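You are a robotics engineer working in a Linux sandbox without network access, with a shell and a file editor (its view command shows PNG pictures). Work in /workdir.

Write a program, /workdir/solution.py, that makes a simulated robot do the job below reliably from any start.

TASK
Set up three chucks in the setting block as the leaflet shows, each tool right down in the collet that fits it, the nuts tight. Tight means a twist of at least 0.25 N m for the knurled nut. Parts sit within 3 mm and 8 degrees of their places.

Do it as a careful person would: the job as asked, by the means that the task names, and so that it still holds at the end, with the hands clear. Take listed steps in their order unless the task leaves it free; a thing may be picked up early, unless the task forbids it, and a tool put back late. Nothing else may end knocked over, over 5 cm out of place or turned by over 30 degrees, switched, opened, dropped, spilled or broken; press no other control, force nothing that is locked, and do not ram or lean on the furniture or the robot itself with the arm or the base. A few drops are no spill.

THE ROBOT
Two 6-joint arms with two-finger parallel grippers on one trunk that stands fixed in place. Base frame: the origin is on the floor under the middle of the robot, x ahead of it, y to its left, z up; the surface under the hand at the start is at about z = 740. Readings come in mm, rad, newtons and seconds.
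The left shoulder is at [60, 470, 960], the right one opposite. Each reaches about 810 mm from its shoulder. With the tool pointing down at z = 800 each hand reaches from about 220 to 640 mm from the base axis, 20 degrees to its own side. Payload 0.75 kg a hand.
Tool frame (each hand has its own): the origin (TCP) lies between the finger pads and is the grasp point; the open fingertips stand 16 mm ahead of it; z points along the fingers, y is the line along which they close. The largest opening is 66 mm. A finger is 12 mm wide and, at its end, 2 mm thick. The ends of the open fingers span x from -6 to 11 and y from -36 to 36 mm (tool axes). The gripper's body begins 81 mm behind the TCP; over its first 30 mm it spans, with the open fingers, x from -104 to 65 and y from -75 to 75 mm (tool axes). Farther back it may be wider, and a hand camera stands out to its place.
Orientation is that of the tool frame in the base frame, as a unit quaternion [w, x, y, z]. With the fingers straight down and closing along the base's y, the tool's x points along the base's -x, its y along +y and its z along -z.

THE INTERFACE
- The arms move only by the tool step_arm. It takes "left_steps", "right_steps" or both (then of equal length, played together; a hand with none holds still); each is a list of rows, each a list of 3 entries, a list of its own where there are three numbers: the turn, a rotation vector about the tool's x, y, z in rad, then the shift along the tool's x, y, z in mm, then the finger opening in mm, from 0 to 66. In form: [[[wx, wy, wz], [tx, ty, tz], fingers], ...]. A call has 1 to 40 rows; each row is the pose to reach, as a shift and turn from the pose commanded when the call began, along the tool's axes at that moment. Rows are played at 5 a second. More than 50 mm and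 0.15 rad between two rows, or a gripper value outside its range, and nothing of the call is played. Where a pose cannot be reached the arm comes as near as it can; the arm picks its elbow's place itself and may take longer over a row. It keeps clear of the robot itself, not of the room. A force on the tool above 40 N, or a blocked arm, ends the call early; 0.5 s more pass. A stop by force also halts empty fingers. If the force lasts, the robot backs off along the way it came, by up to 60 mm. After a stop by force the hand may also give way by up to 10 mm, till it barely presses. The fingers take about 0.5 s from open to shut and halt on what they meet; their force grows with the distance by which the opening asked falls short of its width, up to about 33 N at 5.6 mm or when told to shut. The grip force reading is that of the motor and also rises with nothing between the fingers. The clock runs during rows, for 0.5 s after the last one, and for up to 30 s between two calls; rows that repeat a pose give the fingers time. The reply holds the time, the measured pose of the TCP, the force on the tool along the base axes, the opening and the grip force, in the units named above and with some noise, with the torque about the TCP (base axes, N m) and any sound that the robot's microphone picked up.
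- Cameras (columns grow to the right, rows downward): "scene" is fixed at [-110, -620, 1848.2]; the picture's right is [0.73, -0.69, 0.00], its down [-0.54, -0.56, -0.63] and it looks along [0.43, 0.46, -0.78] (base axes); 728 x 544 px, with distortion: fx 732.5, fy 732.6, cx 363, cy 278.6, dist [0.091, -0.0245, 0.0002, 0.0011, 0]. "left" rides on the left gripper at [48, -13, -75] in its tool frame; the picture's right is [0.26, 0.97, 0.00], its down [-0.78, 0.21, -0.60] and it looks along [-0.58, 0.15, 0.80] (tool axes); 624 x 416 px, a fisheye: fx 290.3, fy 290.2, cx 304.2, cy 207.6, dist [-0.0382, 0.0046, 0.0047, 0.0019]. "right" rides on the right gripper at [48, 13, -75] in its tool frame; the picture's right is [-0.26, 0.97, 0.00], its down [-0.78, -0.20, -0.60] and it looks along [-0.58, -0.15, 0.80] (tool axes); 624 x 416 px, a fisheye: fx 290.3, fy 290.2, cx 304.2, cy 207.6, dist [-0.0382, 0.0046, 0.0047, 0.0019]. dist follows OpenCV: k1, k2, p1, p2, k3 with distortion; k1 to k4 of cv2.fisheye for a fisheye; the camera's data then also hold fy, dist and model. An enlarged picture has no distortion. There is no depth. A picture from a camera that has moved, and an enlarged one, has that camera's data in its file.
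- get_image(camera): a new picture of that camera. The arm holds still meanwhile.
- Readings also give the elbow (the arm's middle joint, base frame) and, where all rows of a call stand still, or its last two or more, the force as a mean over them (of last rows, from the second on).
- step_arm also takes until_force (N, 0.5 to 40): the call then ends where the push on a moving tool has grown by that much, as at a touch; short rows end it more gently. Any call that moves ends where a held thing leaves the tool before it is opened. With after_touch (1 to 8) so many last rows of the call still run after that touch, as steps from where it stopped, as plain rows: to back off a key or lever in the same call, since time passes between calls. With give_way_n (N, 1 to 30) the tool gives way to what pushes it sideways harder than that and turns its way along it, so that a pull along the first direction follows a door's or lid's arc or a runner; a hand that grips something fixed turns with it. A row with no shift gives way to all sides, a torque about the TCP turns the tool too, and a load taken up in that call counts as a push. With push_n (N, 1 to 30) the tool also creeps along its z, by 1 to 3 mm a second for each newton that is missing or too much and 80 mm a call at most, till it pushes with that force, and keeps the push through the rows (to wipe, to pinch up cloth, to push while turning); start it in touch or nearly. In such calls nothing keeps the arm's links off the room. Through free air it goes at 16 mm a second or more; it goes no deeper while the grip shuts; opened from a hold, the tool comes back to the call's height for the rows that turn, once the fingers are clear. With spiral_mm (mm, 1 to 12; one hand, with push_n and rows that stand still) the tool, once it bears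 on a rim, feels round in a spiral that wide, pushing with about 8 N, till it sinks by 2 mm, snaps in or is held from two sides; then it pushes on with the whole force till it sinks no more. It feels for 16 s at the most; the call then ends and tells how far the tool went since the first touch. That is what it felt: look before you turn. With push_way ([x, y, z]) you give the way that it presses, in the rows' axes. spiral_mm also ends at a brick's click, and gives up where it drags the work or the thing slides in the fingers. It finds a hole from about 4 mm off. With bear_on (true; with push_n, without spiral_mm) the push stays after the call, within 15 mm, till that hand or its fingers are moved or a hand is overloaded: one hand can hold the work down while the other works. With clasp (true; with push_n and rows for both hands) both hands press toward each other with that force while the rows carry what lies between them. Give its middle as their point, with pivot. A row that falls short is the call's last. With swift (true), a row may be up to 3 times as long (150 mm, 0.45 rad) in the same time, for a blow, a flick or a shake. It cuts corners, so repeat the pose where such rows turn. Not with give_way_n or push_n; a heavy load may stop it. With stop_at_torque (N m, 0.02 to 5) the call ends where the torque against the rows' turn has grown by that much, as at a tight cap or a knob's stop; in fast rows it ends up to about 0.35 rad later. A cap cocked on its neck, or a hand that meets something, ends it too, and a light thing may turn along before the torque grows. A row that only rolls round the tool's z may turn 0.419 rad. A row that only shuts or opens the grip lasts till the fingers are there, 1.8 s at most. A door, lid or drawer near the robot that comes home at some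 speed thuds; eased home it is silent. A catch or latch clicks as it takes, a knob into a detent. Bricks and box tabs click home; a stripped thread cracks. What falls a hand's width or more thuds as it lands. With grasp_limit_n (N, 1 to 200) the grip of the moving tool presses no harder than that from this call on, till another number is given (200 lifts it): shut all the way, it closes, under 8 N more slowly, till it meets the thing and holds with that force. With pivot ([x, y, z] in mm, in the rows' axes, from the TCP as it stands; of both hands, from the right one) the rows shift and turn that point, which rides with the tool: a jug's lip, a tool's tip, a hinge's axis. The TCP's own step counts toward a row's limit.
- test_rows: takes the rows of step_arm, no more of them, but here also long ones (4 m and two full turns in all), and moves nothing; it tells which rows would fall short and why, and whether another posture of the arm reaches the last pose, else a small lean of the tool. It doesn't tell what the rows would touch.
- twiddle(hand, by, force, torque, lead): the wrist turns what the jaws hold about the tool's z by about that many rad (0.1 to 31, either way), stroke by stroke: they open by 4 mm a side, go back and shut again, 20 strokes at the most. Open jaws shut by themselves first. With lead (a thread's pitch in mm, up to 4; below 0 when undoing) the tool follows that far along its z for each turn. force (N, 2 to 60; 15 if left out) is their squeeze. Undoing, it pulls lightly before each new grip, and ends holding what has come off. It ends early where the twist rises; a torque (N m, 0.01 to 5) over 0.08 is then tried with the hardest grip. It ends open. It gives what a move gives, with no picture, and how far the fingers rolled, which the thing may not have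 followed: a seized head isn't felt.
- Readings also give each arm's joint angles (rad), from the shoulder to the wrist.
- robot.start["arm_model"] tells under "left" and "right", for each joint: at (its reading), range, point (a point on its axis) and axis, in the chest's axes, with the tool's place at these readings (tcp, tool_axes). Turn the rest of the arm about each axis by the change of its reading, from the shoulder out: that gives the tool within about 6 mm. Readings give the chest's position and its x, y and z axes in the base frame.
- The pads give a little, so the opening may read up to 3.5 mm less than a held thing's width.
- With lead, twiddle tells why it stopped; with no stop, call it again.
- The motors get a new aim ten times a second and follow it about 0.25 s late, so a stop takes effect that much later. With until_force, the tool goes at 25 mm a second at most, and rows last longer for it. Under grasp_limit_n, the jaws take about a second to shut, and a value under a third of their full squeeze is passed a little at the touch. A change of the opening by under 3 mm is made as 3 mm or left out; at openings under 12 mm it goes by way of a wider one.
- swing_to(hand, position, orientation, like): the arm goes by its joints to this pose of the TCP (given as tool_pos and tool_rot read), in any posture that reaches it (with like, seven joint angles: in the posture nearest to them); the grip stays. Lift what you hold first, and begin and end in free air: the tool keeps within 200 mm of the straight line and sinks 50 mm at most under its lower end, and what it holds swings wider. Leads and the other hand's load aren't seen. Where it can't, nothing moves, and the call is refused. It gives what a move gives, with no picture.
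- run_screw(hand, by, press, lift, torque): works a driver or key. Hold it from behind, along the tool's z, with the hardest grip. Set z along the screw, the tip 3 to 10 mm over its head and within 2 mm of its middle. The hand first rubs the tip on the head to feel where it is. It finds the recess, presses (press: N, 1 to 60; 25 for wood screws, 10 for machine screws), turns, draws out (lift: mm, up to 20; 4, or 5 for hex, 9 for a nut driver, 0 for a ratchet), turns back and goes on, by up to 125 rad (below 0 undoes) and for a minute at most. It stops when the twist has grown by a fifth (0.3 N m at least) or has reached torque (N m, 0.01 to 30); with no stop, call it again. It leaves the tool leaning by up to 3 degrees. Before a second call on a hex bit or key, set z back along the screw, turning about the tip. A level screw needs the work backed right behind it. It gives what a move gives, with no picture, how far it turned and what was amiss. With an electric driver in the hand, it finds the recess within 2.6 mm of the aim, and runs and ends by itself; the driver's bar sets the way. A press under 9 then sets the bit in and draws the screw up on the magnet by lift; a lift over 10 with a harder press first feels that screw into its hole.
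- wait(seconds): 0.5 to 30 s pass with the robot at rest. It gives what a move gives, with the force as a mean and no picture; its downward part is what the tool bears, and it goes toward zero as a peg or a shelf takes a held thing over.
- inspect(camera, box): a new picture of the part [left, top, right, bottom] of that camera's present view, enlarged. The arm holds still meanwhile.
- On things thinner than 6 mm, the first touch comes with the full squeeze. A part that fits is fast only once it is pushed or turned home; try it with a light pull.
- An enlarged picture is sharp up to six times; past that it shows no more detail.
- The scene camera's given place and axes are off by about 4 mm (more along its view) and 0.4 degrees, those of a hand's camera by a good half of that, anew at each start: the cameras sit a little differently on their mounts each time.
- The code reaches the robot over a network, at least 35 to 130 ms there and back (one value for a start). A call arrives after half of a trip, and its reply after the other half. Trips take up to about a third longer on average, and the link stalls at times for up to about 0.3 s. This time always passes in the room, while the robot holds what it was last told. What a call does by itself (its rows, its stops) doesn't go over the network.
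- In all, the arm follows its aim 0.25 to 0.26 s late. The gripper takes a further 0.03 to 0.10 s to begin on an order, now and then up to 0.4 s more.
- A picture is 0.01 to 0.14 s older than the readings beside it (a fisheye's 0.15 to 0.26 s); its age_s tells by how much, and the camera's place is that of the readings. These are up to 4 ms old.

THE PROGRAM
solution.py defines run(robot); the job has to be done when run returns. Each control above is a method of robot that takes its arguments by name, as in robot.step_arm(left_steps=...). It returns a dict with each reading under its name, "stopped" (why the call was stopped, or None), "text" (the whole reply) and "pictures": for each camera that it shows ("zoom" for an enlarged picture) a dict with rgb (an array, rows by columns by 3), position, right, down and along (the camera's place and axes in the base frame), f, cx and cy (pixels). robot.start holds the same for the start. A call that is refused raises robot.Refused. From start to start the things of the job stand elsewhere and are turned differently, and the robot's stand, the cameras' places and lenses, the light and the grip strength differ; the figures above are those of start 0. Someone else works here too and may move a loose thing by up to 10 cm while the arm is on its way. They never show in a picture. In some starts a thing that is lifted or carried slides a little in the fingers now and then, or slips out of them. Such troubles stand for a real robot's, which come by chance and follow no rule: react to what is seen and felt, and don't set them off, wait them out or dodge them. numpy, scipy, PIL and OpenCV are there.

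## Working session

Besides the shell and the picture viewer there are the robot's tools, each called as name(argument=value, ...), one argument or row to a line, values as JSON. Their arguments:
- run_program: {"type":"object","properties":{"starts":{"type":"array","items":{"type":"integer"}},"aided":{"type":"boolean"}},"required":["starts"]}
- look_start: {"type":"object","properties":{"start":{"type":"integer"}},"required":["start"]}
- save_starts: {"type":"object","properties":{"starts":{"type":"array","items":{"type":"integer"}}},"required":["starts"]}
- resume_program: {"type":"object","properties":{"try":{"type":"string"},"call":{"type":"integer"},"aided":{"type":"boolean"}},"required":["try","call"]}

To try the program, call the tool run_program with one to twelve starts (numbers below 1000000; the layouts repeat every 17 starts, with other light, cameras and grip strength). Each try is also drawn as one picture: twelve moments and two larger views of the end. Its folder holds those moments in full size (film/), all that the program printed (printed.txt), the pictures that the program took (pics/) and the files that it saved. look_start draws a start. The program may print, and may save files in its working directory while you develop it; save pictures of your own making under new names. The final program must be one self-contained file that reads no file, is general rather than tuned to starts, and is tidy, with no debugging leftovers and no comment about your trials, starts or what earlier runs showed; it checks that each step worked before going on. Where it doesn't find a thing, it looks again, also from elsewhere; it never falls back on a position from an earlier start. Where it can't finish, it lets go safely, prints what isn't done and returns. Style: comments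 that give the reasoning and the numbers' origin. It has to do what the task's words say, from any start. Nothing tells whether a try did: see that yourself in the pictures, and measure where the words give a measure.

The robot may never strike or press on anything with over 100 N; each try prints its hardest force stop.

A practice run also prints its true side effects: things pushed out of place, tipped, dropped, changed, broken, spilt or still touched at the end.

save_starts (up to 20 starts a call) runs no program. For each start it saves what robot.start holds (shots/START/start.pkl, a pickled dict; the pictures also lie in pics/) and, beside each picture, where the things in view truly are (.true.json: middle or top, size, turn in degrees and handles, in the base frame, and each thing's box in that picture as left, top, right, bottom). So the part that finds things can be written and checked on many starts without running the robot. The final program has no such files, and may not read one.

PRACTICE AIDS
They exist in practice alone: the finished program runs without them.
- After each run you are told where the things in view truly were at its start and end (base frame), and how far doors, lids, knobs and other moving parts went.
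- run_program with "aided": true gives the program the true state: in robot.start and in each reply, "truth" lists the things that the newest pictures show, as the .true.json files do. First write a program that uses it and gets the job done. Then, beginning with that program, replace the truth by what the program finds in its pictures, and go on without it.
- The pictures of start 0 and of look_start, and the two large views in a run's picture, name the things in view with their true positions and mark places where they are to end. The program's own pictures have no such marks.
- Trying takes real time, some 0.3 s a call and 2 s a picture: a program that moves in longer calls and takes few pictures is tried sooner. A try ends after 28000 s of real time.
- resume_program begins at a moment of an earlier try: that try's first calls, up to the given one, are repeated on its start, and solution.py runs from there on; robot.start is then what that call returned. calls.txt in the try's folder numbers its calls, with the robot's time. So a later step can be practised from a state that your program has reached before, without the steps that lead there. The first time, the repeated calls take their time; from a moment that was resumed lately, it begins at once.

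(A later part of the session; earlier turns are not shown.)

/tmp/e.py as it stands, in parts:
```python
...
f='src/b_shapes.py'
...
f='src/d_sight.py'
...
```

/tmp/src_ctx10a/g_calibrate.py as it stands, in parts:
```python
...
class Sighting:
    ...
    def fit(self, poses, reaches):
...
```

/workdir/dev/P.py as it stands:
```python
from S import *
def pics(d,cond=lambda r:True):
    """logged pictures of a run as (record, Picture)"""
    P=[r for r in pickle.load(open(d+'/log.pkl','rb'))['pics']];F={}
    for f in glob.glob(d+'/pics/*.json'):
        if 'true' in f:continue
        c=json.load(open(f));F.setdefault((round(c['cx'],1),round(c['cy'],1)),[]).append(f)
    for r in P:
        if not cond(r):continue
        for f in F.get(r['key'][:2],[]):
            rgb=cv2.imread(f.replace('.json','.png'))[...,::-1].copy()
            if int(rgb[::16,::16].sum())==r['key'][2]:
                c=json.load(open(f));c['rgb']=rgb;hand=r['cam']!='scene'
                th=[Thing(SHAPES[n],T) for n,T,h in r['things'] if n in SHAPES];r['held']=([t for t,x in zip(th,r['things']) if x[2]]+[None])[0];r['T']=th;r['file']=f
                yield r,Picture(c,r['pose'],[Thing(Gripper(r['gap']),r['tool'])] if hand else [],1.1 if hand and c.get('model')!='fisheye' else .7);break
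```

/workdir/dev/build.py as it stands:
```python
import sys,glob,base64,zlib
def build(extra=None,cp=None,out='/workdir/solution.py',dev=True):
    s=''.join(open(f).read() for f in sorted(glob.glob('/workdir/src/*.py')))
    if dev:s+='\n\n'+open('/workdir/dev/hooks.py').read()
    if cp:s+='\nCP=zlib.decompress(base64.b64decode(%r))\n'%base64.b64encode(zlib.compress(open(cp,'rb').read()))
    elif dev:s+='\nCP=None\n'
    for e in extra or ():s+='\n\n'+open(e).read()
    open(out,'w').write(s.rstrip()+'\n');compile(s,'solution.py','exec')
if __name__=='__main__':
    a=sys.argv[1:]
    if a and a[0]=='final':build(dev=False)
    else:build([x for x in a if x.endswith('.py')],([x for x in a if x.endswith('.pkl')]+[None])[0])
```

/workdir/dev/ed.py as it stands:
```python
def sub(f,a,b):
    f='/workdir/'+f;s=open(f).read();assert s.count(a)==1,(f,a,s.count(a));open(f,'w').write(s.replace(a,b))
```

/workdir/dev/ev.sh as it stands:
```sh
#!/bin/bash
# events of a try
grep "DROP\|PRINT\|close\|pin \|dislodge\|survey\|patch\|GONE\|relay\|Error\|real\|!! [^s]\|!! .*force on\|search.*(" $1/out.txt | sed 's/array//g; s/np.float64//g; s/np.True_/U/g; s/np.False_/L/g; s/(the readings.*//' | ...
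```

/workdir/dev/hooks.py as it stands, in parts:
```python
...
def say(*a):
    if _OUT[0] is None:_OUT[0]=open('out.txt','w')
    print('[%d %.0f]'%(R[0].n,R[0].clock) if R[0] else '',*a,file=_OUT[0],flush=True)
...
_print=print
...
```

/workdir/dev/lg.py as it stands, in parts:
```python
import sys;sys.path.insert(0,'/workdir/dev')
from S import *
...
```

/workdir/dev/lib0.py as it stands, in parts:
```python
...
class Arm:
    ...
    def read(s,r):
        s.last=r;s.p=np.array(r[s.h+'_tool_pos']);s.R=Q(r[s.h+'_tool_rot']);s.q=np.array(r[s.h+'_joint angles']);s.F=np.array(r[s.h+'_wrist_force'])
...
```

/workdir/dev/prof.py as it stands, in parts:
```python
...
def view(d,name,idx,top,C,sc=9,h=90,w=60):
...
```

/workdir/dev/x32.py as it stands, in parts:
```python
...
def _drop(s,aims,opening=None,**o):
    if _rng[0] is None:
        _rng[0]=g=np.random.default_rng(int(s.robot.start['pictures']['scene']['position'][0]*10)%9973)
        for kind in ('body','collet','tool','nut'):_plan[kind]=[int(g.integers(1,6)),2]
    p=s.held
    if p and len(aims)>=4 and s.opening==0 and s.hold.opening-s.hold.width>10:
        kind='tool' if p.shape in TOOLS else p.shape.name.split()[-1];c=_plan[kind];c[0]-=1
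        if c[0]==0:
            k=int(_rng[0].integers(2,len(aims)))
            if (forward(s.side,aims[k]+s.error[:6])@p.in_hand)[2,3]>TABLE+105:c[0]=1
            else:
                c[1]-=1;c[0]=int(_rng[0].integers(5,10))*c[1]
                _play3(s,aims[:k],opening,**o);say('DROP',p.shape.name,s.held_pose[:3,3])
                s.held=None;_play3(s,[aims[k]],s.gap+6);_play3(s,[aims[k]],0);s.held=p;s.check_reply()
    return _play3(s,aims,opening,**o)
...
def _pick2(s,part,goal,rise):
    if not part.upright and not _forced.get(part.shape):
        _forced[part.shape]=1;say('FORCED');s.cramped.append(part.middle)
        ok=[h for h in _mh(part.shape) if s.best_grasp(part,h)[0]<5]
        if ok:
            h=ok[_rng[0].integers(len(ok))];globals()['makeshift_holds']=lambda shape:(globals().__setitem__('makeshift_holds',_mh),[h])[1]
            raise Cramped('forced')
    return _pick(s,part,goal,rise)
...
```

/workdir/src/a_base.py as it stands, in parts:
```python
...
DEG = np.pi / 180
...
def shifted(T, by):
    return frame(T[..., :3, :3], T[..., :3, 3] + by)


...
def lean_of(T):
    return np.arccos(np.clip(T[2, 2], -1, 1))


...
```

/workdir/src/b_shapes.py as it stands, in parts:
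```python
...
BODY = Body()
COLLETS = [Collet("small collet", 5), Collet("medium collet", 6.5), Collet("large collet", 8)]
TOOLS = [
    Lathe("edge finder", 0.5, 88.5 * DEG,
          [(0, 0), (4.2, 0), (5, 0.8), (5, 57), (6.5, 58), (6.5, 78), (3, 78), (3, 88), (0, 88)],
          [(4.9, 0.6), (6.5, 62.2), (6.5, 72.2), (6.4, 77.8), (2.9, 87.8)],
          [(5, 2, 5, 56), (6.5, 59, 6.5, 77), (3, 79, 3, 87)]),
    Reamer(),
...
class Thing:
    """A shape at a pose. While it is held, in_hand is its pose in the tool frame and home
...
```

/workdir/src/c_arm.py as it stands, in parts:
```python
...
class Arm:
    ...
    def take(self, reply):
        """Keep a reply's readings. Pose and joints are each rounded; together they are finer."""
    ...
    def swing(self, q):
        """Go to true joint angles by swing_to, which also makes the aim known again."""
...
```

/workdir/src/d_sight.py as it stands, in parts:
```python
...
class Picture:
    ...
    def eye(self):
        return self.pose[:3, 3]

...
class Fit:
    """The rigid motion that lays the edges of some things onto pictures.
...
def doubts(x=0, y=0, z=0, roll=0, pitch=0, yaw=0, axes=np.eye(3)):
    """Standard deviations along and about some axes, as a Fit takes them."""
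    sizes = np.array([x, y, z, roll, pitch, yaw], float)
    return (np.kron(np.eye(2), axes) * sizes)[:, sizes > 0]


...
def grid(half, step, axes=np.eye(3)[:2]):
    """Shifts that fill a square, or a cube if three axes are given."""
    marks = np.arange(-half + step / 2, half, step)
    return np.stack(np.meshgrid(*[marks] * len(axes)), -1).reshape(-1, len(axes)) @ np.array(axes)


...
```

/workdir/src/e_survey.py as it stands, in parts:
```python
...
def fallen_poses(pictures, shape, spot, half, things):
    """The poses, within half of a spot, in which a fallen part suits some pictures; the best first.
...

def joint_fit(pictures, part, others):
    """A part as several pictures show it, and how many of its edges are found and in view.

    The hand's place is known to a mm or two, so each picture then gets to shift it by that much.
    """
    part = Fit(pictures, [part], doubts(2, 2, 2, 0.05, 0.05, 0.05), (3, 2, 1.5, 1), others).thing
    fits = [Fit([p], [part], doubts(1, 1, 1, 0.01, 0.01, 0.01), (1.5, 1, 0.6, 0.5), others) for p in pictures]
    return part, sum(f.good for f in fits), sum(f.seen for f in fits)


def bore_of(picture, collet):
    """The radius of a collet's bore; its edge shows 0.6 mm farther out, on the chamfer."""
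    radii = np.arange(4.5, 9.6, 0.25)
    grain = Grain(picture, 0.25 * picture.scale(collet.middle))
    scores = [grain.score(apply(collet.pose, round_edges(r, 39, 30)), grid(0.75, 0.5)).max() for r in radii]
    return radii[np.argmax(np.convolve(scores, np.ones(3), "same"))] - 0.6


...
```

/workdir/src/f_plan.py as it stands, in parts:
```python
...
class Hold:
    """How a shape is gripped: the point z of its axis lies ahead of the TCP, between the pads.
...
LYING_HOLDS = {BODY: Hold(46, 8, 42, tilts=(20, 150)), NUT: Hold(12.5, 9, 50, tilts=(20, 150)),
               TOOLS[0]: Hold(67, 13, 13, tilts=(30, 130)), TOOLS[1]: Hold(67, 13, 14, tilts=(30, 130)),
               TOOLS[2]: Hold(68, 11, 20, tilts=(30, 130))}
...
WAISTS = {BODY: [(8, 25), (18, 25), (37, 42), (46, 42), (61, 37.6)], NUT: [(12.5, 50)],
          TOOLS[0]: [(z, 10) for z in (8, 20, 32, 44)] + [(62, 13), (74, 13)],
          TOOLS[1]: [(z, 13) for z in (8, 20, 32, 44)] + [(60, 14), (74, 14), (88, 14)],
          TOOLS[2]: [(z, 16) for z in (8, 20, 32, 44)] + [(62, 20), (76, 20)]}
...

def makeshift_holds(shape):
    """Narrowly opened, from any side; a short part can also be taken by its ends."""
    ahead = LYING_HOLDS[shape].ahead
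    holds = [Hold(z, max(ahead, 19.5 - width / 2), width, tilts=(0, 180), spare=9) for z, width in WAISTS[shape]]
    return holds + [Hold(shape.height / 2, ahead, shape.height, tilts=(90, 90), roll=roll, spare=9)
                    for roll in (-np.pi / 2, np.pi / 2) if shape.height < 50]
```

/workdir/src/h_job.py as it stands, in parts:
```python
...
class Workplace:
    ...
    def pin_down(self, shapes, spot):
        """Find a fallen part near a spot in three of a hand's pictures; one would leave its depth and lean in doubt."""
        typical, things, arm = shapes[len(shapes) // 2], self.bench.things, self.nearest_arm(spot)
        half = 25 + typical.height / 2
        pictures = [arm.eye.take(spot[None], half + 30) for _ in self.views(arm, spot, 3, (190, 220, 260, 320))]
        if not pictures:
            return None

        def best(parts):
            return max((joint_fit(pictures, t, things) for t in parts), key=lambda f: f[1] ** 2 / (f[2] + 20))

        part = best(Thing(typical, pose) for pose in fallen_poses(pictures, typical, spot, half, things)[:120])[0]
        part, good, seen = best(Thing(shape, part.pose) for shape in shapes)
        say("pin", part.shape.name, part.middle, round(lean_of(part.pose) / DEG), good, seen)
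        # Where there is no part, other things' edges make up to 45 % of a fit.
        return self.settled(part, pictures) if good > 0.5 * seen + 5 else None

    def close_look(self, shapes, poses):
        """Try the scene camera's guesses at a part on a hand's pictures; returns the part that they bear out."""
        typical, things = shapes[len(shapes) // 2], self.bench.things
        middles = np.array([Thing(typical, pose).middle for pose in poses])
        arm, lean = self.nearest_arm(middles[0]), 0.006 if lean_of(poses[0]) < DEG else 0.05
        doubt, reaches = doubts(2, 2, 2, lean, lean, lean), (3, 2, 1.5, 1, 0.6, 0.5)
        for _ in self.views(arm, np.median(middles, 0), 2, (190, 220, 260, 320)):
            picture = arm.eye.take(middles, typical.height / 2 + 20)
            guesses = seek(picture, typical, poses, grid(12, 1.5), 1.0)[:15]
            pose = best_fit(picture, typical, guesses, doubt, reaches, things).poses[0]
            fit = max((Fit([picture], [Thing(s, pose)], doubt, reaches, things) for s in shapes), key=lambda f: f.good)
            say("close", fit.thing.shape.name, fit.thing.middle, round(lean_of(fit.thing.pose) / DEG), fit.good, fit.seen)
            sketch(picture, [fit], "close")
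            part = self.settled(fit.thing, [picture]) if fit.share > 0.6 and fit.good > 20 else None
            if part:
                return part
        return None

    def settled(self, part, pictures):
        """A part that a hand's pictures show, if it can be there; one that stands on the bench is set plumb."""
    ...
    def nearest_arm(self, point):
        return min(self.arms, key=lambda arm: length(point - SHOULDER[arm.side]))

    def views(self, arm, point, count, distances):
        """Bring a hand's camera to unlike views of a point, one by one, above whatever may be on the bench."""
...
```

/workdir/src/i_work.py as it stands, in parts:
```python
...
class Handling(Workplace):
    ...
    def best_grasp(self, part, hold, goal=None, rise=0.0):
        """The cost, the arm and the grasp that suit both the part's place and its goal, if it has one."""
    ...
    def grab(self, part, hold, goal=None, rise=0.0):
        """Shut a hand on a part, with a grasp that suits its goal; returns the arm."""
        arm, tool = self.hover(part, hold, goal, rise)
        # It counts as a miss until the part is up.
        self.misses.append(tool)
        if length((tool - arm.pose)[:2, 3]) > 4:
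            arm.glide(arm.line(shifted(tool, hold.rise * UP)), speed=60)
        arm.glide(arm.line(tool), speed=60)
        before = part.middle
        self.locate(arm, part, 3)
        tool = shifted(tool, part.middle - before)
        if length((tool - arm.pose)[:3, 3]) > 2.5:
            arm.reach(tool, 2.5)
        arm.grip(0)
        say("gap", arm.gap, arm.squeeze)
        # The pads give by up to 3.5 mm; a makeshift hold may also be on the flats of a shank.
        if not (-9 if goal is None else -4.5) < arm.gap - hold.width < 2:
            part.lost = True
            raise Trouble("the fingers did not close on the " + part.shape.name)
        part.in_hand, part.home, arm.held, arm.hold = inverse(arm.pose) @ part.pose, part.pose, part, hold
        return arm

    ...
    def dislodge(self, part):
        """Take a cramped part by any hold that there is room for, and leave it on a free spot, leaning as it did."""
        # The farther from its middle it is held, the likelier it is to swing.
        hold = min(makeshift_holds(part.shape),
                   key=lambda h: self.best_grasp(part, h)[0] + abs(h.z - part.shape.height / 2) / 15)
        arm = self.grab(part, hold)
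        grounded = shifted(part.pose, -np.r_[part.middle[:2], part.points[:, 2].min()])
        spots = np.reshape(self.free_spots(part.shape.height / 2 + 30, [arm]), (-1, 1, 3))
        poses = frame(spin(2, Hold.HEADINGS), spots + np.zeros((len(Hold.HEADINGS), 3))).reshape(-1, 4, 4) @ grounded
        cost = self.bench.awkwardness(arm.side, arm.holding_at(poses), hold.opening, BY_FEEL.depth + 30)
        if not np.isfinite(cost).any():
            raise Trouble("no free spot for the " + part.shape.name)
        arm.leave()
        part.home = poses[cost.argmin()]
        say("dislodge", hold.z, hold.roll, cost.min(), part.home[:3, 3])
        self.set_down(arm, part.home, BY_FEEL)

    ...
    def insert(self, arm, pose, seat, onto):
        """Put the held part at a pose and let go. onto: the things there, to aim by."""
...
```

View /tmp/m.png

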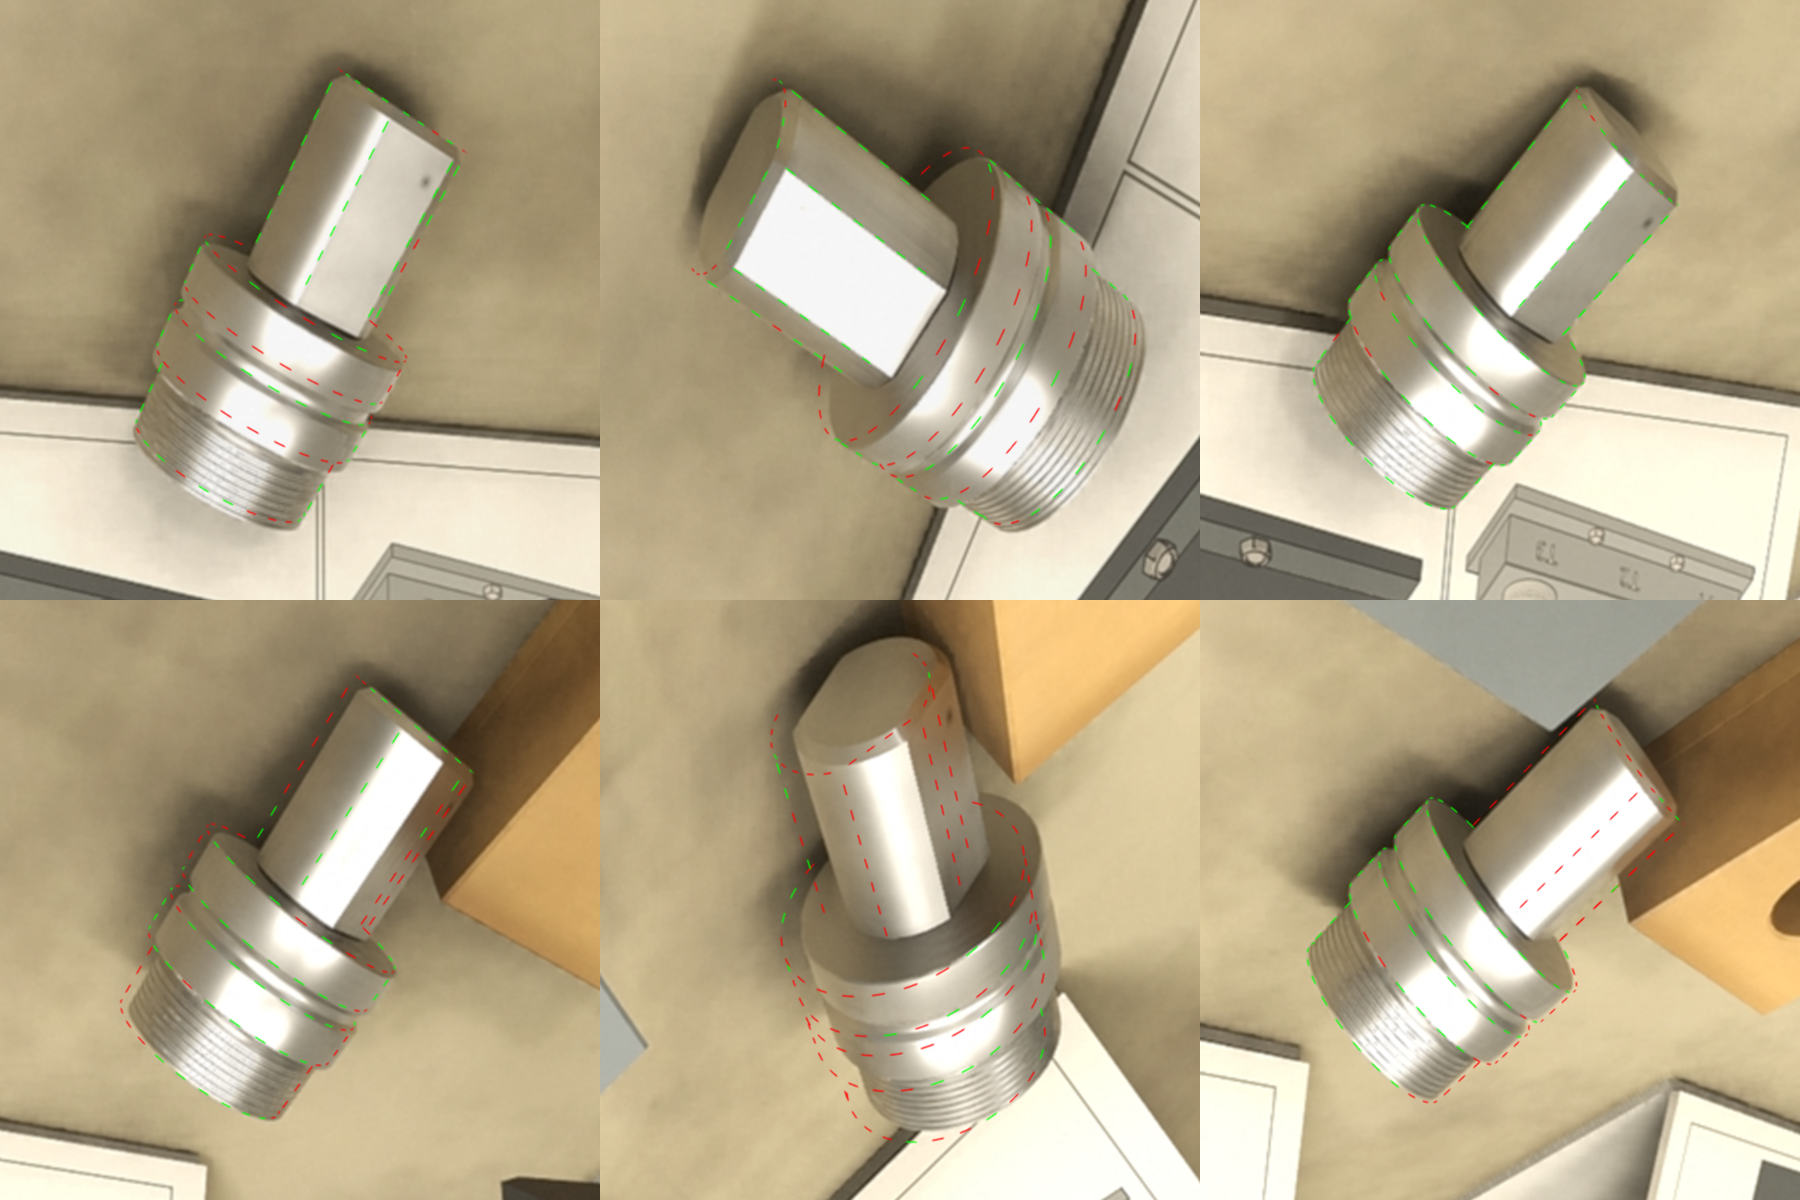

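```bash
cd /workdir; cat > /tmp/e18.py <<'E'
import sys;sys.path.insert(0,'/workdir/dev')
from ed import sub
s=open('/workdir/src/e_survey.py').read()
a=s.index('def joint_fit');b=s.index('def bore_of')
s=s[:a]+'''def joint_fit(pictures, guesses, others):
    """The best fit to several pictures from any of the guesses, and how many of its edges are found and in view."""
    found = []
    for guess in guesses:
        part = Fit(pictures, [guess], doubts(2, 2, 2, 0.05, 0.05, 0.05), (3, 2, 1.5, 1), others).thing
        # The hand's place is known to a mm or two, so each picture gets to shift the part by that much.
        fits = [Fit([p], [part], doubts(1, 1, 1, 0.01, 0.01, 0.01), (1.5, 1, 0.6, 0.5), others) for p in pictures]
        found.append((part, sum(f.good for f in fits), sum(f.seen for f in fits)))
    return max(found, key=lambda f: f[1] ** 2 / (f[2] + 20))


def fallen_part(pictures, shapes, spot, half, others):
    """The part, of one of some like shapes, that the pictures show within half of a spot, or None."""
    typical = shapes[len(shapes) // 2]
    guesses = [Thing(typical, pose) for pose in fallen_poses(pictures, typical, spot, half, others)[:120]]
    for _ in range(3):
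        part, good, seen = joint_fit(pictures, guesses, others)
        # Its rings and glints make for half-right fits a few mm off.
        guesses = [Thing(shape, shifted(part.pose, by)) for shape in shapes for by in grid(4.5, 3, np.eye(3))]
    say("pin", part.shape.name, part.middle, round(lean_of(part.pose) / DEG), good, seen)
    # Where there is no part, other things' edges make up to 45 % of a fit.
    return part if good > 0.5 * seen + 5 else None


'''+s[b:]
open('/workdir/src/e_survey.py','w').write(s)
s=open('/workdir/src/h_job.py').read()
a=s.index('        typical, things, arm = shapes[len(shapes) // 2], self.bench.things, self.nearest_arm(spot)');b=s.index('    def close_look')
s=s[:a]+'''        arm, half = self.nearest_arm(spot), 25 + shapes[0].height / 2
        pictures = [arm.eye.take(spot[None], half + 30) for _ in self.views(arm, spot, 3, (190, 220, 260, 320))]
        part = pictures and fallen_part(pictures, shapes, spot, half, self.bench.things)
        return self.settled(part, pictures) if part else None

'''+s[b:]
open('/workdir/src/h_job.py','w').write(s)
s=open('/workdir/src/f_plan.py').read()
a=s.index('def makeshift_holds')
s=s[:a]+'''def makeshift_holds(shape):
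    """Narrowly opened, from any side and also askew, each with a cost; a short part can be taken by its ends."""
    ahead = LYING_HOLDS[shape].ahead
    # The farther from its middle and the more askew a part is held, the likelier it is to swing.
    holds = [(abs(z - shape.height / 2) / 15 + abs(skew) / 8,
              Hold(z, max(ahead, 19.5 - width / 2), width, 40, (0, 180), skew * DEG, 9 + abs(skew) / 3))
             for z, width in WAISTS[shape] for skew in range(-45, 46, 15)]
    return holds + [(0, Hold(shape.height / 2, ahead, shape.height, 40, (90, 90), roll * DEG, 9))
                    for roll in (-90, 90) if shape.height < 50]

'''
open('/workdir/src/f_plan.py','w').write(s)
sub('src/i_work.py','''        # The farther from its middle it is held, the likelier it is to swing.
        hold = min(makeshift_holds(part.shape),
                   key=lambda h: self.best_grasp(part, h)[0] + abs(h.z - part.shape.height / 2) / 15)
''','''        _, hold = min(makeshift_holds(part.shape), key=lambda h: h[0] + self.best_grasp(part, h[1])[0])
''')
sub('src/i_work.py','''        # The pads give by up to 3.5 mm; a makeshift hold may also be on the flats of a shank.
        if not (-9 if goal is None else -4.5) < arm.gap - hold.width < 2:''','''        # The pads give by up to 3.5 mm. A makeshift hold may be on a shank's flats, or askew.
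        if not (arm.gap > hold.width / 2 if goal is None else -4.5 < arm.gap - hold.width < 2):''')
sub('dev/x32.py',"ok=[h for h in _mh(part.shape) if s.best_grasp(part,h)[0]<5]","ok=[h for h in _mh(part.shape) if s.best_grasp(part,h[1])[0]<5]")
sub('dev/x32.py',"s.hold.opening-s.hold.width>10","len(s.hold.tilts) not in (1,37)")
E
python3 /tmp/e18.py; cat > dev/tfall.py <<'E'
from P import *
CASES=[('040_start60',range(108,116),[BODY],(659,-135,765)),('040_start60',range(117,125),[BODY],(607,-39,765)),('040_start60',range(142,150),[BODY],(609,-53,765)),('040_start60',range(150,157),[BODY],(565,-23,765)),('038_start48',(332,334),COLLETS,(453,39,765)),('038_start48',(469,471),COLLETS,(451,39,765)),
 ('038_start46',(131,134),[BODY],(441,-37,765)),('038_start48',(353,355),COLLETS,(445,-167,765)),('038_start48',(342,344),COLLETS,(371,25,765)),('038_start47',(287,289),COLLETS,(515,111,765)),('038_start46',(246,248),[BODY],(483,-93,765)),('039_start53',(420,422),[TOOLS[1]],(503,-61,765)),
 ('040_start59',range(260,269),COLLETS,(315,99,765)),('040_start60',range(171,179),COLLETS,(540,-88,765))]
if __name__=='__main__':
    globals()['say']=lambda *a:_print(*a,end=' ')
    import S;S.say=say
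    for d,ns,shapes,spot in CASES[int(sys.argv[1])::2]:
        RP=list(pics('/workdir/runs/'+d,lambda r:r['n'] in ns and r['cam']!='scene'));ps=[p for r,p in RP];things=RP[0][0]['T'];t0=time.time()
        part=fallen_part(ps,shapes,np.array(spot,float),25+shapes[0].height/2,things)
        _print(d,ns,len(ps),bool(part),'%.0f s'%(time.time()-t0),flush=True)
E
cd dev; (python3 tfall.py 0 > /tmp/o0 2>&1 &  python3 tfall.py 1 > /tmp/o1 2>&1; wait); cat /tmp/o0 /tmp/o1
```

```text
Traceback (most recent call last):
  File "/workdir/dev/tfall.py", line 10, in <module>
    part=fallen_part(ps,shapes,np.array(spot,float),25+shapes[0].height/2,things)
  File "src", line 1280, in fallen_part
  File "/workdir/dev/tfall.py", line 6, in <lambda>
    globals()['say']=lambda *a:_print(*a,end=' ')
                               ^^^^^^
NameError: name '_print' is not defined. Did you mean: 'print'?
Traceback (most recent call last):
  File "/workdir/dev/tfall.py", line 10, in <module>
    part=fallen_part(ps,shapes,np.array(spot,float),25+shapes[0].height/2,things)
  File "src", line 1280, in fallen_part
  File "/workdir/dev/tfall.py", line 6, in <lambda>
    globals()['say']=lambda *a:_print(*a,end=' ')
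                               ^^^^^^
NameError: name '_print' is not defined. Did you mean: 'print'?
```

```bash
cd /workdir/dev; sed -i 's/_print/print/g' tfall.py; (python3 tfall.py 0 > /tmp/o0 2>&1 &  python3 tfall.py 1 > /tmp/o1 2>&1; wait); cat /tmp/o0 /tmp/o1
```

```text
pin chuck body [ 671.55 -111.69  758.28] 71 279 370 040_start60 range(108, 116) 3 True 36 s
pin chuck body [ 641.01 -104.11  771.44] 132 92 343 040_start60 range(142, 150) 3 False 36 s
pin small collet [461.5   37.83 754.7 ] 79 71 114 038_start48 (332, 334) 2 True 15 s
pin chuck body [456.65  15.84 760.02] 75 162 210 038_start46 (131, 134) 2 True 24 s
pin large collet [374.74  31.56 770.56] 34 53 164 038_start48 (342, 344) 2 False 15 s
pin chuck body [481.71 -36.2  803.21] 118 83 228 038_start46 (246, 248) 2 False 25 s
pin medium collet [319.48  82.84 752.72] 81 181 283 040_start59 range(260, 269) 3 True 19 s
pin chuck body [615.94  -5.32 758.21] 75 282 365 040_start60 range(117, 125) 3 True 37 s
pin chuck body [586.18 -26.36 791.09] 105 111 358 040_start60 range(150, 157) 3 False 35 s
pin small collet [461.04  38.2  755.06] 80 74 113 038_start48 (469, 471) 2 True 15 s
pin large collet [ 486.05 -186.46  823.09] 23 62 161 038_start48 (353, 355) 2 False 16 s
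pin small collet [535.28  72.1  831.48] 126 92 156 038_start47 (287, 289) 2 True 17 s
pin reamer [499.75 -64.69 794.9 ] 2 103 152 039_start53 (420, 422) 2 True 36 s
pin large collet [536.58 -92.76 796.82] 12 67 267 040_start60 range(171, 179) 3 False 24 s
```

```bash
cd /workdir
python3 dev/build.py
```

```text
(no output)
```

run_program(
  starts=[61,62,63,64,65,66,67,68],
)

```text
start 61: the program ran to its end; ended at 1271 s after 714 calls; force stops 0; side effects: none; picture: runs/041_start61/film.png
truly, at the start (base frame, mm): chuck body middle [307.0, -179.0, 773.0], turned 116.0 degrees; small collet middle [325.0, -111.0, 760.0], turned 130.0 degrees; edge finder middle [532.0, -352.0, 790.0], turned -80.0 degrees; chuck body middle [446.0, -31.0, 773.0], turned 175.0 degrees; medium collet middle [427.0, 100.0, 760.0], turned -159.0 degrees; reamer middle [478.0, -362.0, 794.0], turned -80.0 degrees; chuck body middle [588.0, 139.0, 773.0], turned 113.0 degrees; large collet middle [441.0, -85.0, 760.0], turned -172.0 degrees; test bar middle [586.0, -343.0, 788.0], turned -80.0 degrees; knurled nut middle [436.0, -156.0, 752.0], turned -116.0 degrees; knurled nut middle [441.0, -256.0, 752.0], turned -25.0 degrees; knurled nut middle [341.0, -284.0, 752.0], turned -91.0 degrees; locking pin middle [400.0, 216.0, 764.0], turned -90.0 degrees; pin rest middle [400.0, 205.0, 752.0], turned -90.0 degrees; chuck block middle [525.0, 32.0, 755.0], turned -90.0 degrees; letter t type middle [367.0, 331.0, 767.0], turned -90.0 degrees
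truly, at the end (base frame, mm): chuck body middle [540.0, -235.0, 783.0], turned -92.0 degrees; small collet middle [541.0, -85.0, 810.0], turned -123.0 degrees; edge finder middle [541.0, -85.0, 834.0], turned -141.0 degrees; chuck body middle [540.0, -160.0, 783.0], turned 89.0 degrees; medium collet middle [539.0, -161.0, 810.0], turned -155.0 degrees; reamer middle [540.0, -160.0, 838.0], turned -179.0 degrees; chuck body middle [540.0, -85.0, 783.0], turned -91.0 degrees; large collet middle [540.0, -234.0, 810.0], turned 51.0 degrees; test bar middle [541.0, -234.0, 832.0], turned -112.0 degrees; knurled nut middle [540.0, -85.0, 819.0], turned -131.0 degrees; knurled nut middle [540.0, -160.0, 819.0], turned 43.0 degrees; knurled nut middle [540.0, -235.0, 819.0], turned 100.0 degrees
All three chucks are set up and tight.

start 62: the program ran to its end; ended at 1279 s after 730 calls; force stops 0; side effects: none; picture: runs/041_start62/film.png
truly, at the start (base frame, mm): chuck body middle [479.0, -258.0, 773.0], turned 53.0 degrees; small collet middle [295.0, -70.0, 760.0], turned -122.0 degrees; edge finder middle [540.0, -354.0, 790.0], turned -104.0 degrees; chuck body middle [555.0, -29.0, 773.0], turned 114.0 degrees; medium collet middle [324.0, 9.0, 760.0], turned 91.0 degrees; reamer middle [487.0, -342.0, 794.0], turned -104.0 degrees; chuck body middle [504.0, 116.0, 773.0], turned -99.0 degrees; large collet middle [362.0, -63.0, 760.0], turned 158.0 degrees; test bar middle [594.0, -367.0, 788.0], turned -104.0 degrees; knurled nut middle [468.0, -134.0, 752.0], turned -114.0 degrees; knurled nut middle [321.0, -180.0, 752.0], turned 67.0 degrees; knurled nut middle [394.0, -259.0, 752.0], turned -78.0 degrees; locking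 pin middle [400.0, 216.0, 764.0], turned -90.0 degrees; pin rest middle [400.0, 205.0, 752.0], turned -90.0 degrees; chuck block middle [525.0, 32.0, 755.0], turned -90.0 degrees; letter t type middle [367.0, 331.0, 767.0], turned -90.0 degrees
truly, at the end (base frame, mm): chuck body middle [540.0, -234.0, 783.0], turned 89.0 degrees; small collet middle [540.0, -85.0, 810.0], turned -64.0 degrees; edge finder middle [540.0, -85.0, 834.0], turned -125.0 degrees; chuck body middle [540.0, -159.0, 783.0], turned 91.0 degrees; medium collet middle [540.0, -159.0, 810.0], turned 88.0 degrees; reamer middle [541.0, -159.0, 838.0], turned -176.0 degrees; chuck body middle [540.0, -85.0, 783.0], turned -92.0 degrees; large collet middle [540.0, -235.0, 810.0], turned -7.0 degrees; test bar middle [541.0, -235.0, 832.0], turned -132.0 degrees; knurled nut middle [540.0, -85.0, 819.0], turned -128.0 degrees; knurled nut middle [540.0, -159.0, 819.0], turned -73.0 degrees; knurled nut middle [540.0, -234.0, 819.0], turned 117.0 degrees
T1: the chuck body is not where it was
All three chucks are set up and tight.

start 63: the program ran to its end; ended at 1287 s after 729 calls; force stops 0; side effects: none; picture: runs/041_start63/film.png
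truly, at the start (base frame, mm): chuck body middle [587.0, 28.0, 773.0], turned 111.0 degrees; small collet middle [419.0, 4.0, 760.0], turned -167.0 degrees; edge finder middle [533.0, -259.0, 790.0], turned -89.0 degrees; chuck body middle [340.0, 45.0, 773.0], turned 98.0 degrees; medium collet middle [423.0, 145.0, 760.0], turned -85.0 degrees; reamer middle [478.0, -261.0, 794.0], turned -89.0 degrees; chuck body middle [514.0, 211.0, 773.0], turned -89.0 degrees; large collet middle [312.0, -179.0, 760.0], turned 22.0 degrees; test bar middle [588.0, -258.0, 788.0], turned -89.0 degrees; knurled nut middle [387.0, -96.0, 752.0], turned 153.0 degrees; knurled nut middle [338.0, -263.0, 752.0], turned -115.0 degrees; knurled nut middle [381.0, -362.0, 752.0], turned -11.0 degrees; tool block middle [533.0, -259.0, 757.0], turned -89.0 degrees; locking pin middle [400.0, 266.0, 764.0], turned -90.0 degrees; pin rest middle [400.0, 255.0, 752.0], turned -90.0 degrees; letter t type middle [367.0, 381.0, 767.0], turned -90.0 degrees
truly, at the end (base frame, mm): chuck body middle [540.0, -185.0, 783.0], turned 88.0 degrees; small collet middle [540.0, -35.0, 810.0], turned 152.0 degrees; edge finder middle [540.0, -35.0, 834.0], turned -131.0 degrees; chuck body middle [540.0, -110.0, 783.0], turned 91.0 degrees; medium collet middle [540.0, -110.0, 810.0], turned -63.0 degrees; reamer middle [540.0, -110.0, 838.0], turned -1.0 degrees; chuck body middle [540.0, -35.0, 783.0], turned -91.0 degrees; large collet middle [540.0, -185.0, 810.0], turned 19.0 degrees; test bar middle [541.0, -184.0, 832.0], turned -108.0 degrees; knurled nut middle [540.0, -35.0, 819.0], turned 146.0 degrees; knurled nut middle [540.0, -110.0, 819.0], turned 151.0 degrees; knurled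 nut middle [540.0, -185.0, 819.0], turned -102.0 degrees
T3: the chuck body is not where it was
All three chucks are set up and tight.

start 64: the program ran to its end; ended at 1353 s after 745 calls; force stops 0; side effects: none; picture: runs/041_start64/film.png
truly, at the start (base frame, mm): chuck body middle [363.0, 193.0, 773.0], turned -77.0 degrees; small collet middle [525.0, 115.0, 760.0], turned -9.0 degrees; edge finder middle [538.0, -233.0, 790.0], turned -102.0 degrees; chuck body middle [570.0, 275.0, 773.0], turned 43.0 degrees; medium collet middle [315.0, 21.0, 760.0], turned 101.0 degrees; reamer middle [484.0, -221.0, 794.0], turned -102.0 degrees; chuck body middle [616.0, -40.0, 773.0], turned 153.0 degrees; large collet middle [393.0, 64.0, 760.0], turned 2.0 degrees; test bar middle [592.0, -244.0, 788.0], turned -102.0 degrees; knurled nut middle [395.0, -4.0, 752.0], turned -82.0 degrees; knurled nut middle [366.0, -98.0, 752.0], turned -113.0 degrees; knurled nut middle [374.0, -230.0, 752.0], turned 89.0 degrees; tool block middle [538.0, -233.0, 757.0], turned -102.0 degrees; locking pin middle [400.0, 366.0, 764.0], turned -90.0 degrees; chuck block middle [525.0, 182.0, 755.0], turned -90.0 degrees; pin rest middle [400.0, 355.0, 752.0], turned -90.0 degrees
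truly, at the end (base frame, mm): chuck body middle [540.0, -10.0, 783.0], turned -94.0 degrees; small collet middle [540.0, 65.0, 810.0], turned 28.0 degrees; edge finder middle [540.0, 65.0, 834.0], turned -150.0 degrees; chuck body middle [540.0, 65.0, 783.0], turned 90.0 degrees; medium collet middle [540.0, -10.0, 810.0], turned 26.0 degrees; reamer middle [540.0, -10.0, 838.0], turned -3.0 degrees; chuck body middle [540.0, -85.0, 783.0], turned 87.0 degrees; large collet middle [540.0, -86.0, 810.0], turned -34.0 degrees; test bar middle [541.0, -86.0, 832.0], turned -52.0 degrees; knurled nut middle [540.0, 65.0, 819.0], turned -44.0 degrees; knurled nut middle [540.0, -10.0, 819.0], turned -135.0 degrees; knurled nut middle [540.0, -85.0, 819.0], turned 18.0 degrees
T3: the chuck body's flats are not clear
All three chucks are set up and tight.

start 65: the program ran to its end; ended at 1269 s after 689 calls; force stops 0; side effects: none; picture: runs/041_start65/film.png
truly, at the start (base frame, mm): chuck body middle [399.0, -151.0, 773.0], turned -22.0 degrees; small collet middle [325.0, 38.0, 760.0], turned 98.0 degrees; edge finder middle [517.0, -300.0, 790.0], turned -77.0 degrees; chuck body middle [574.0, -121.0, 773.0], turned 156.0 degrees; medium collet middle [271.0, -34.0, 760.0], turned 104.0 degrees; reamer middle [463.0, -312.0, 794.0], turned -77.0 degrees; chuck body middle [571.0, 13.0, 773.0], turned 10.0 degrees; large collet middle [385.0, 8.0, 760.0], turned 157.0 degrees; test bar middle [571.0, -288.0, 788.0], turned -77.0 degrees; knurled nut middle [312.0, -104.0, 752.0], turned 9.0 degrees; knurled nut middle [277.0, -226.0, 752.0], turned -86.0 degrees; knurled nut middle [275.0, -340.0, 752.0], turned 151.0 degrees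; tool block middle [517.0, -300.0, 757.0], turned -77.0 degrees; locator screw middle [408.0, -475.0, 767.0], turned -90.0 degrees; chuck block middle [475.0, 82.0, 755.0], turned -90.0 degrees; screw block middle [408.0, -475.0, 754.0], turned -90.0 degrees
truly, at the end (base frame, mm): chuck body middle [490.0, -185.0, 783.0], turned -91.0 degrees; small collet middle [490.0, -35.0, 810.0], turned 89.0 degrees; edge finder middle [490.0, -35.0, 834.0], turned -121.0 degrees; chuck body middle [490.0, -110.0, 783.0], turned 89.0 degrees; medium collet middle [490.0, -110.0, 810.0], turned -31.0 degrees; reamer middle [490.0, -110.0, 838.0], turned 177.0 degrees; chuck body middle [490.0, -35.0, 783.0], turned -91.0 degrees; large collet middle [490.0, -184.0, 810.0], turned 149.0 degrees; test bar middle [490.0, -184.0, 832.0], turned -146.0 degrees; knurled nut middle [490.0, -35.0, 819.0], turned -4.0 degrees; knurled nut middle [490.0, -110.0, 819.0], turned 129.0 degrees; knurled nut middle [490.0, -185.0, 819.0], turned -8.0 degrees; locking pin middle [350.0, 266.0, 764.0], turned -90.0 degrees; letter t type middle [317.0, 381.0, 767.0], turned -90.0 degrees
All three chucks are set up and tight.

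start 66: the program ran to its end; ended at 1262 s after 695 calls; force stops 0; side effects: none; picture: runs/041_start66/film.png
truly, at the start (base frame, mm): chuck body middle [495.0, 90.0, 773.0], turned -6.0 degrees; small collet middle [305.0, -51.0, 760.0], turned 9.0 degrees; edge finder middle [477.0, -366.0, 790.0], turned -79.0 degrees; chuck body middle [615.0, -89.0, 773.0], turned -55.0 degrees; medium collet middle [466.0, -79.0, 760.0], turned 111.0 degrees; reamer middle [423.0, -376.0, 794.0], turned -79.0 degrees; chuck body middle [384.0, -58.0, 773.0], turned 91.0 degrees; large collet middle [339.0, 16.0, 760.0], turned 154.0 degrees; test bar middle [531.0, -356.0, 788.0], turned -79.0 degrees; knurled nut middle [411.0, -144.0, 752.0], turned -98.0 degrees; knurled nut middle [450.0, -270.0, 752.0], turned -147.0 degrees; knurled nut middle [339.0, -320.0, 752.0], turned 149.0 degrees; locking pin middle [400.0, 216.0, 764.0], turned -90.0 degrees; pin rest middle [400.0, 205.0, 752.0], turned -90.0 degrees; chuck block middle [525.0, 32.0, 755.0], turned -90.0 degrees; letter t type middle [367.0, 331.0, 767.0], turned -90.0 degrees
truly, at the end (base frame, mm): chuck body middle [540.0, -85.0, 783.0], turned -94.0 degrees; small collet middle [540.0, -84.0, 810.0], turned -86.0 degrees; edge finder middle [540.0, -84.0, 834.0], turned 51.0 degrees; chuck body middle [540.0, -235.0, 783.0], turned -93.0 degrees; medium collet middle [541.0, -160.0, 810.0], turned 109.0 degrees; reamer middle [540.0, -160.0, 838.0], turned 161.0 degrees; chuck body middle [540.0, -160.0, 783.0], turned 88.0 degrees; large collet middle [540.0, -235.0, 810.0], turned 148.0 degrees; test bar middle [540.0, -235.0, 832.0], turned -73.0 degrees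; knurled nut middle [540.0, -85.0, 819.0], turned -118.0 degrees; knurled nut middle [540.0, -160.0, 819.0], turned -77.0 degrees; knurled nut middle [540.0, -235.0, 819.0], turned 16.0 degrees
T1: the chuck body's flats are not clear
All three chucks are set up and tight.

start 67: the program ran to its end; ended at 1386 s after 753 calls; force stops 0; side effects: none; picture: runs/041_start67/film.png
truly, at the start (base frame, mm): chuck body middle [603.0, 155.0, 773.0], turned 132.0 degrees; small collet middle [527.0, -112.0, 760.0], turned -76.0 degrees; edge finder middle [626.0, -324.0, 790.0], turned -89.0 degrees; chuck body middle [460.0, -104.0, 773.0], turned -85.0 degrees; medium collet middle [494.0, -11.0, 760.0], turned 45.0 degrees; reamer middle [571.0, -324.0, 794.0], turned -89.0 degrees; chuck body middle [460.0, 151.0, 773.0], turned 51.0 degrees; large collet middle [410.0, 14.0, 760.0], turned 3.0 degrees; test bar middle [681.0, -323.0, 788.0], turned -89.0 degrees; knurled nut middle [364.0, -60.0, 752.0], turned 140.0 degrees; knurled nut middle [388.0, -175.0, 752.0], turned -23.0 degrees; knurled nut middle [501.0, -249.0, 752.0], turned 126.0 degrees; locking pin middle [450.0, 266.0, 764.0], turned -90.0 degrees; pin rest middle [450.0, 255.0, 752.0], turned -90.0 degrees; letter t type middle [417.0, 381.0, 767.0], turned -90.0 degrees; chuck block middle [575.0, 82.0, 755.0], turned -90.0 degrees
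truly, at the end (base frame, mm): chuck body middle [590.0, -110.0, 783.0], turned 87.0 degrees; small collet middle [590.0, -36.0, 810.0], turned -21.0 degrees; edge finder middle [590.0, -36.0, 834.0], turned -127.0 degrees; chuck body middle [590.0, -185.0, 783.0], turned -91.0 degrees; medium collet middle [590.0, -110.0, 810.0], turned 32.0 degrees; reamer middle [590.0, -110.0, 838.0], turned -118.0 degrees; chuck body middle [590.0, -35.0, 783.0], turned 86.0 degrees; large collet middle [590.0, -185.0, 810.0], turned -22.0 degrees; test bar middle [591.0, -185.0, 832.0], turned -96.0 degrees; knurled nut middle [590.0, -35.0, 819.0], turned 131.0 degrees; knurled nut middle [590.0, -110.0, 819.0], turned -51.0 degrees; knurled nut middle [590.0, -185.0, 819.0], turned 77.0 degrees
All three chucks are set up and tight.

start 68: the program ran to its end; ended at 1279 s after 732 calls; force stops 0; side effects: none; picture: runs/041_start68/film.png
truly, at the start (base frame, mm): chuck body middle [366.0, -28.0, 773.0], turned 127.0 degrees; small collet middle [253.0, 116.0, 760.0], turned -25.0 degrees; edge finder middle [498.0, -332.0, 790.0], turned -99.0 degrees; chuck body middle [484.0, 56.0, 773.0], turned 146.0 degrees; medium collet middle [329.0, 114.0, 760.0], turned -135.0 degrees; reamer middle [444.0, -323.0, 794.0], turned -99.0 degrees; chuck body middle [404.0, -114.0, 773.0], turned 67.0 degrees; large collet middle [261.0, 13.0, 760.0], turned 49.0 degrees; test bar middle [553.0, -341.0, 788.0], turned -99.0 degrees; knurled nut middle [333.0, -125.0, 752.0], turned -95.0 degrees; knurled nut middle [336.0, -236.0, 752.0], turned 63.0 degrees; knurled nut middle [274.0, -337.0, 752.0], turned -81.0 degrees; locking pin middle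 [350.0, 266.0, 764.0], turned -90.0 degrees; tool block middle [498.0, -332.0, 757.0], turned -99.0 degrees; chuck block middle [479.0, 100.0, 755.0], turned -83.0 degrees; pin rest middle [350.0, 255.0, 752.0], turned -90.0 degrees
truly, at the end (base frame, mm): chuck body middle [490.0, -110.0, 783.0], turned 91.0 degrees; small collet middle [490.0, -34.0, 810.0], turned -100.0 degrees; edge finder middle [489.0, -34.0, 834.0], turned -124.0 degrees; chuck body middle [490.0, -34.0, 783.0], turned 91.0 degrees; medium collet middle [490.0, -109.0, 810.0], turned -133.0 degrees; reamer middle [490.0, -109.0, 838.0], turned -58.0 degrees; chuck body middle [490.0, -185.0, 783.0], turned 89.0 degrees; large collet middle [490.0, -185.0, 810.0], turned -129.0 degrees; test bar middle [490.0, -185.0, 832.0], turned -88.0 degrees; knurled nut middle [490.0, -34.0, 819.0], turned -111.0 degrees; knurled nut middle [490.0, -110.0, 819.0], turned -75.0 degrees; knurled nut middle [490.0, -185.0, 819.0], turned 149.0 degrees; locking pin middle [350.0, 266.0, 764.0], turned -90.0 degrees; letter t type middle [317.0, 381.0, 767.0], turned -90.0 degrees; pin rest middle [350.0, 255.0, 752.0], turned -90.0 degrees
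All three chucks are set up and tight.
```

```bash
cd /workdir; for s in 62 63; do echo == $s; dev/ev.sh runs/041_start$s 110 | grep -v real; done; for s in 64 66; do echo == $s; grep -B14 -A10 "flats are not" runs/041_start$s/out.txt | grep -v "lower\|align" | cut -c1-120; done
```

```text
== 62
[48 134] close small collet [302.96 -68.36 759.46] 0 57 90
[51 137] survey [('tool blo', 549.0, -350.0), ('chuck bl', 532.0, 36.0), ('edge fin', 549.0, -351.0), ('reamer
[62 156] relay 0.2377282933570492 [330.  70. 740.] 50.0 0.0
[78 189] PRINT T1: the chuck body is not where it was
[86 202] close chuck body [322.61 142.08 774.66] 0 85 105
[86 202] survey [('chuck bo', 323.0, 142.0)]
[730 1279] PRINT All three chucks are set up and tight.
== 63
[52 141] close large collet [ 308.44 -180.81  759.38] 0 59 91
[55 145] survey [('tool blo', 528.0, -264.0), ('chuck bl', 546.0, 66.0), ('edge fin', 528.0, -264.0), ('reamer
[148 272] relay 0.48925151351947826 [330. -10. 740.] 0.0 0.0
[165 306] PRINT T3: the chuck body is not where it was
[175 317] close chuck body [295.22 -72.71 771.7 ] 0 80 101
[175 317] survey [('reamer', 474.0, -264.0), ('chuck bo', 295.0, -73.0)]
[729 1287] PRINT All three chucks are set up and tight.
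== 64
[125 266] SEATED chuck body [ 0.15 -0.11 -0.25  0.25 -0.38 -0.  ] 74 85
[126 266] grasp chuck body [621.54 -47.65 773.  ] right cost 2.1 tilt 45 49 0.0
[129 280] locate chuck body [ 1.01 -1.86 -2.21] 92 101
[129 280] yaw 9 0.152 0.130
[129 280] grasp chuck body [622.56 -49.56 770.76] right cost 5.3 tilt 35 49 0.0
[132 284] locate chuck body [-0.17 -0.04  0.08] 105 124
[132 284] yaw 54 0.181 0.141
[132 284] grasp chuck body [622.37 -49.64 770.85] right cost 1.9 tilt 45 49 0.0
[135 288] locate chuck body [ 0.43 -0.17 -0.29] 90 102
[135 288] yaw -57 0.152 0.133
[135 288] PRINT T3: the chuck body's flats are not clear
[137 291] grasp chuck body [622.77 -49.8  770.59] right cost 4.5 tilt 50 49 0.0
[139 293] locate chuck body [-0.21  0.39  0.44] 86 95
[139 293] yaw -9 0.112 0.104
[141 296] locate chuck body [-0.11 -0.4  -0.01] 92 108
[141 296] yaw 57 0.219 0.172
[142 298] gap 41.3 33.0
[143 298] in hand chuck body True [-0.2 -0.6  0.  -0.1  0.2  0.1] 66/113 [-0.2 -1.3  0.  -0.3  0.1 -0.1] 99/111 [-0.2 -1
[145 300] in hand chuck body False [-0.1 -0.  -0.1  0.   0.2 -0.1] 104/112 [-0.1 -0.  -0.1  0.   0.2 -0.1] 105/113 [-0.1
[145 300] turn cost 0.4266463627015845
[148 309] in hand chuck body False [-0.1  0.  -0.1 -0.  -0.2  0. ] 99/111 [-0.3  0.  -0.2 -0.  -0.  -0. ] 102/113 [-0.3 
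== 66
[48 144] close chuck body [617.21 -87.53 771.98] 0 111 130
[52 149] bores [4.65 6.4  7.9 ]
[52 149] survey [('tool blo', 478.0, -367.0), ('chuck bl', 527.0, 30.0), ('edge fin', 478.0, -366.0), ('reamer', 424.0, 
[52 149] grasp chuck body [496.75  89.19 773.  ] right cost 1.9 tilt 45 49 0.0
[54 157] locate chuck body [ 0.72  2.46 -0.83] 93 113
[54 157] yaw 84 0.279 0.182
[54 157] grasp chuck body [497.53  91.66 772.15] right cost 2.7 tilt 50 49 0.0
[57 162] locate chuck body [-0.17 -0.13 -0.22] 97 109
[57 162] yaw -66 0.168 0.142
[57 162] grasp chuck body [497.38  91.57 771.89] right cost 2.9 tilt 55 49 0.0
[61 169] locate chuck body [ 0.36 -0.24 -0.25] 89 104
[61 169] yaw 69 0.125 0.093
[61 169] PRINT T1: the chuck body's flats are not clear
[63 172] grasp chuck body [497.77  91.34 771.63] right cost 2.8 tilt 50 49 0.0
[66 177] locate chuck body [-0.38  0.19  0.26] 87 91
[66 177] yaw 0 0.092 0.088
[68 180] locate chuck body [0.2  0.15 0.06] 78 87
[68 180] yaw 0 0.180 0.164
[69 182] gap 41.2 21.4
[70 182] in hand chuck body True [-0.1  0.5 -0.4 -0.2  0.1  0.1] 80/88 [-0.1  0.5 -0.4 -0.2  0.1  0.1] 80/88 [-0.1  0.5 
[72 184] in hand chuck body False [ 0.2 -0.   0.  -0.  -0.3 -0.4] 98/108 [ 0.2 -0.   0.  -0.1 -0.2 -0.5] 98/108 [ 0.2 -0
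[72 184] turn cost 0.31991869920391575
[76 193] in hand chuck body False [-0.4  0.2 -0.2  0.   0.1  0.3] 98/108 [-0.4  0.2 -0.2  0.   0.1  0.3] 98/108 [-0.4  0
```

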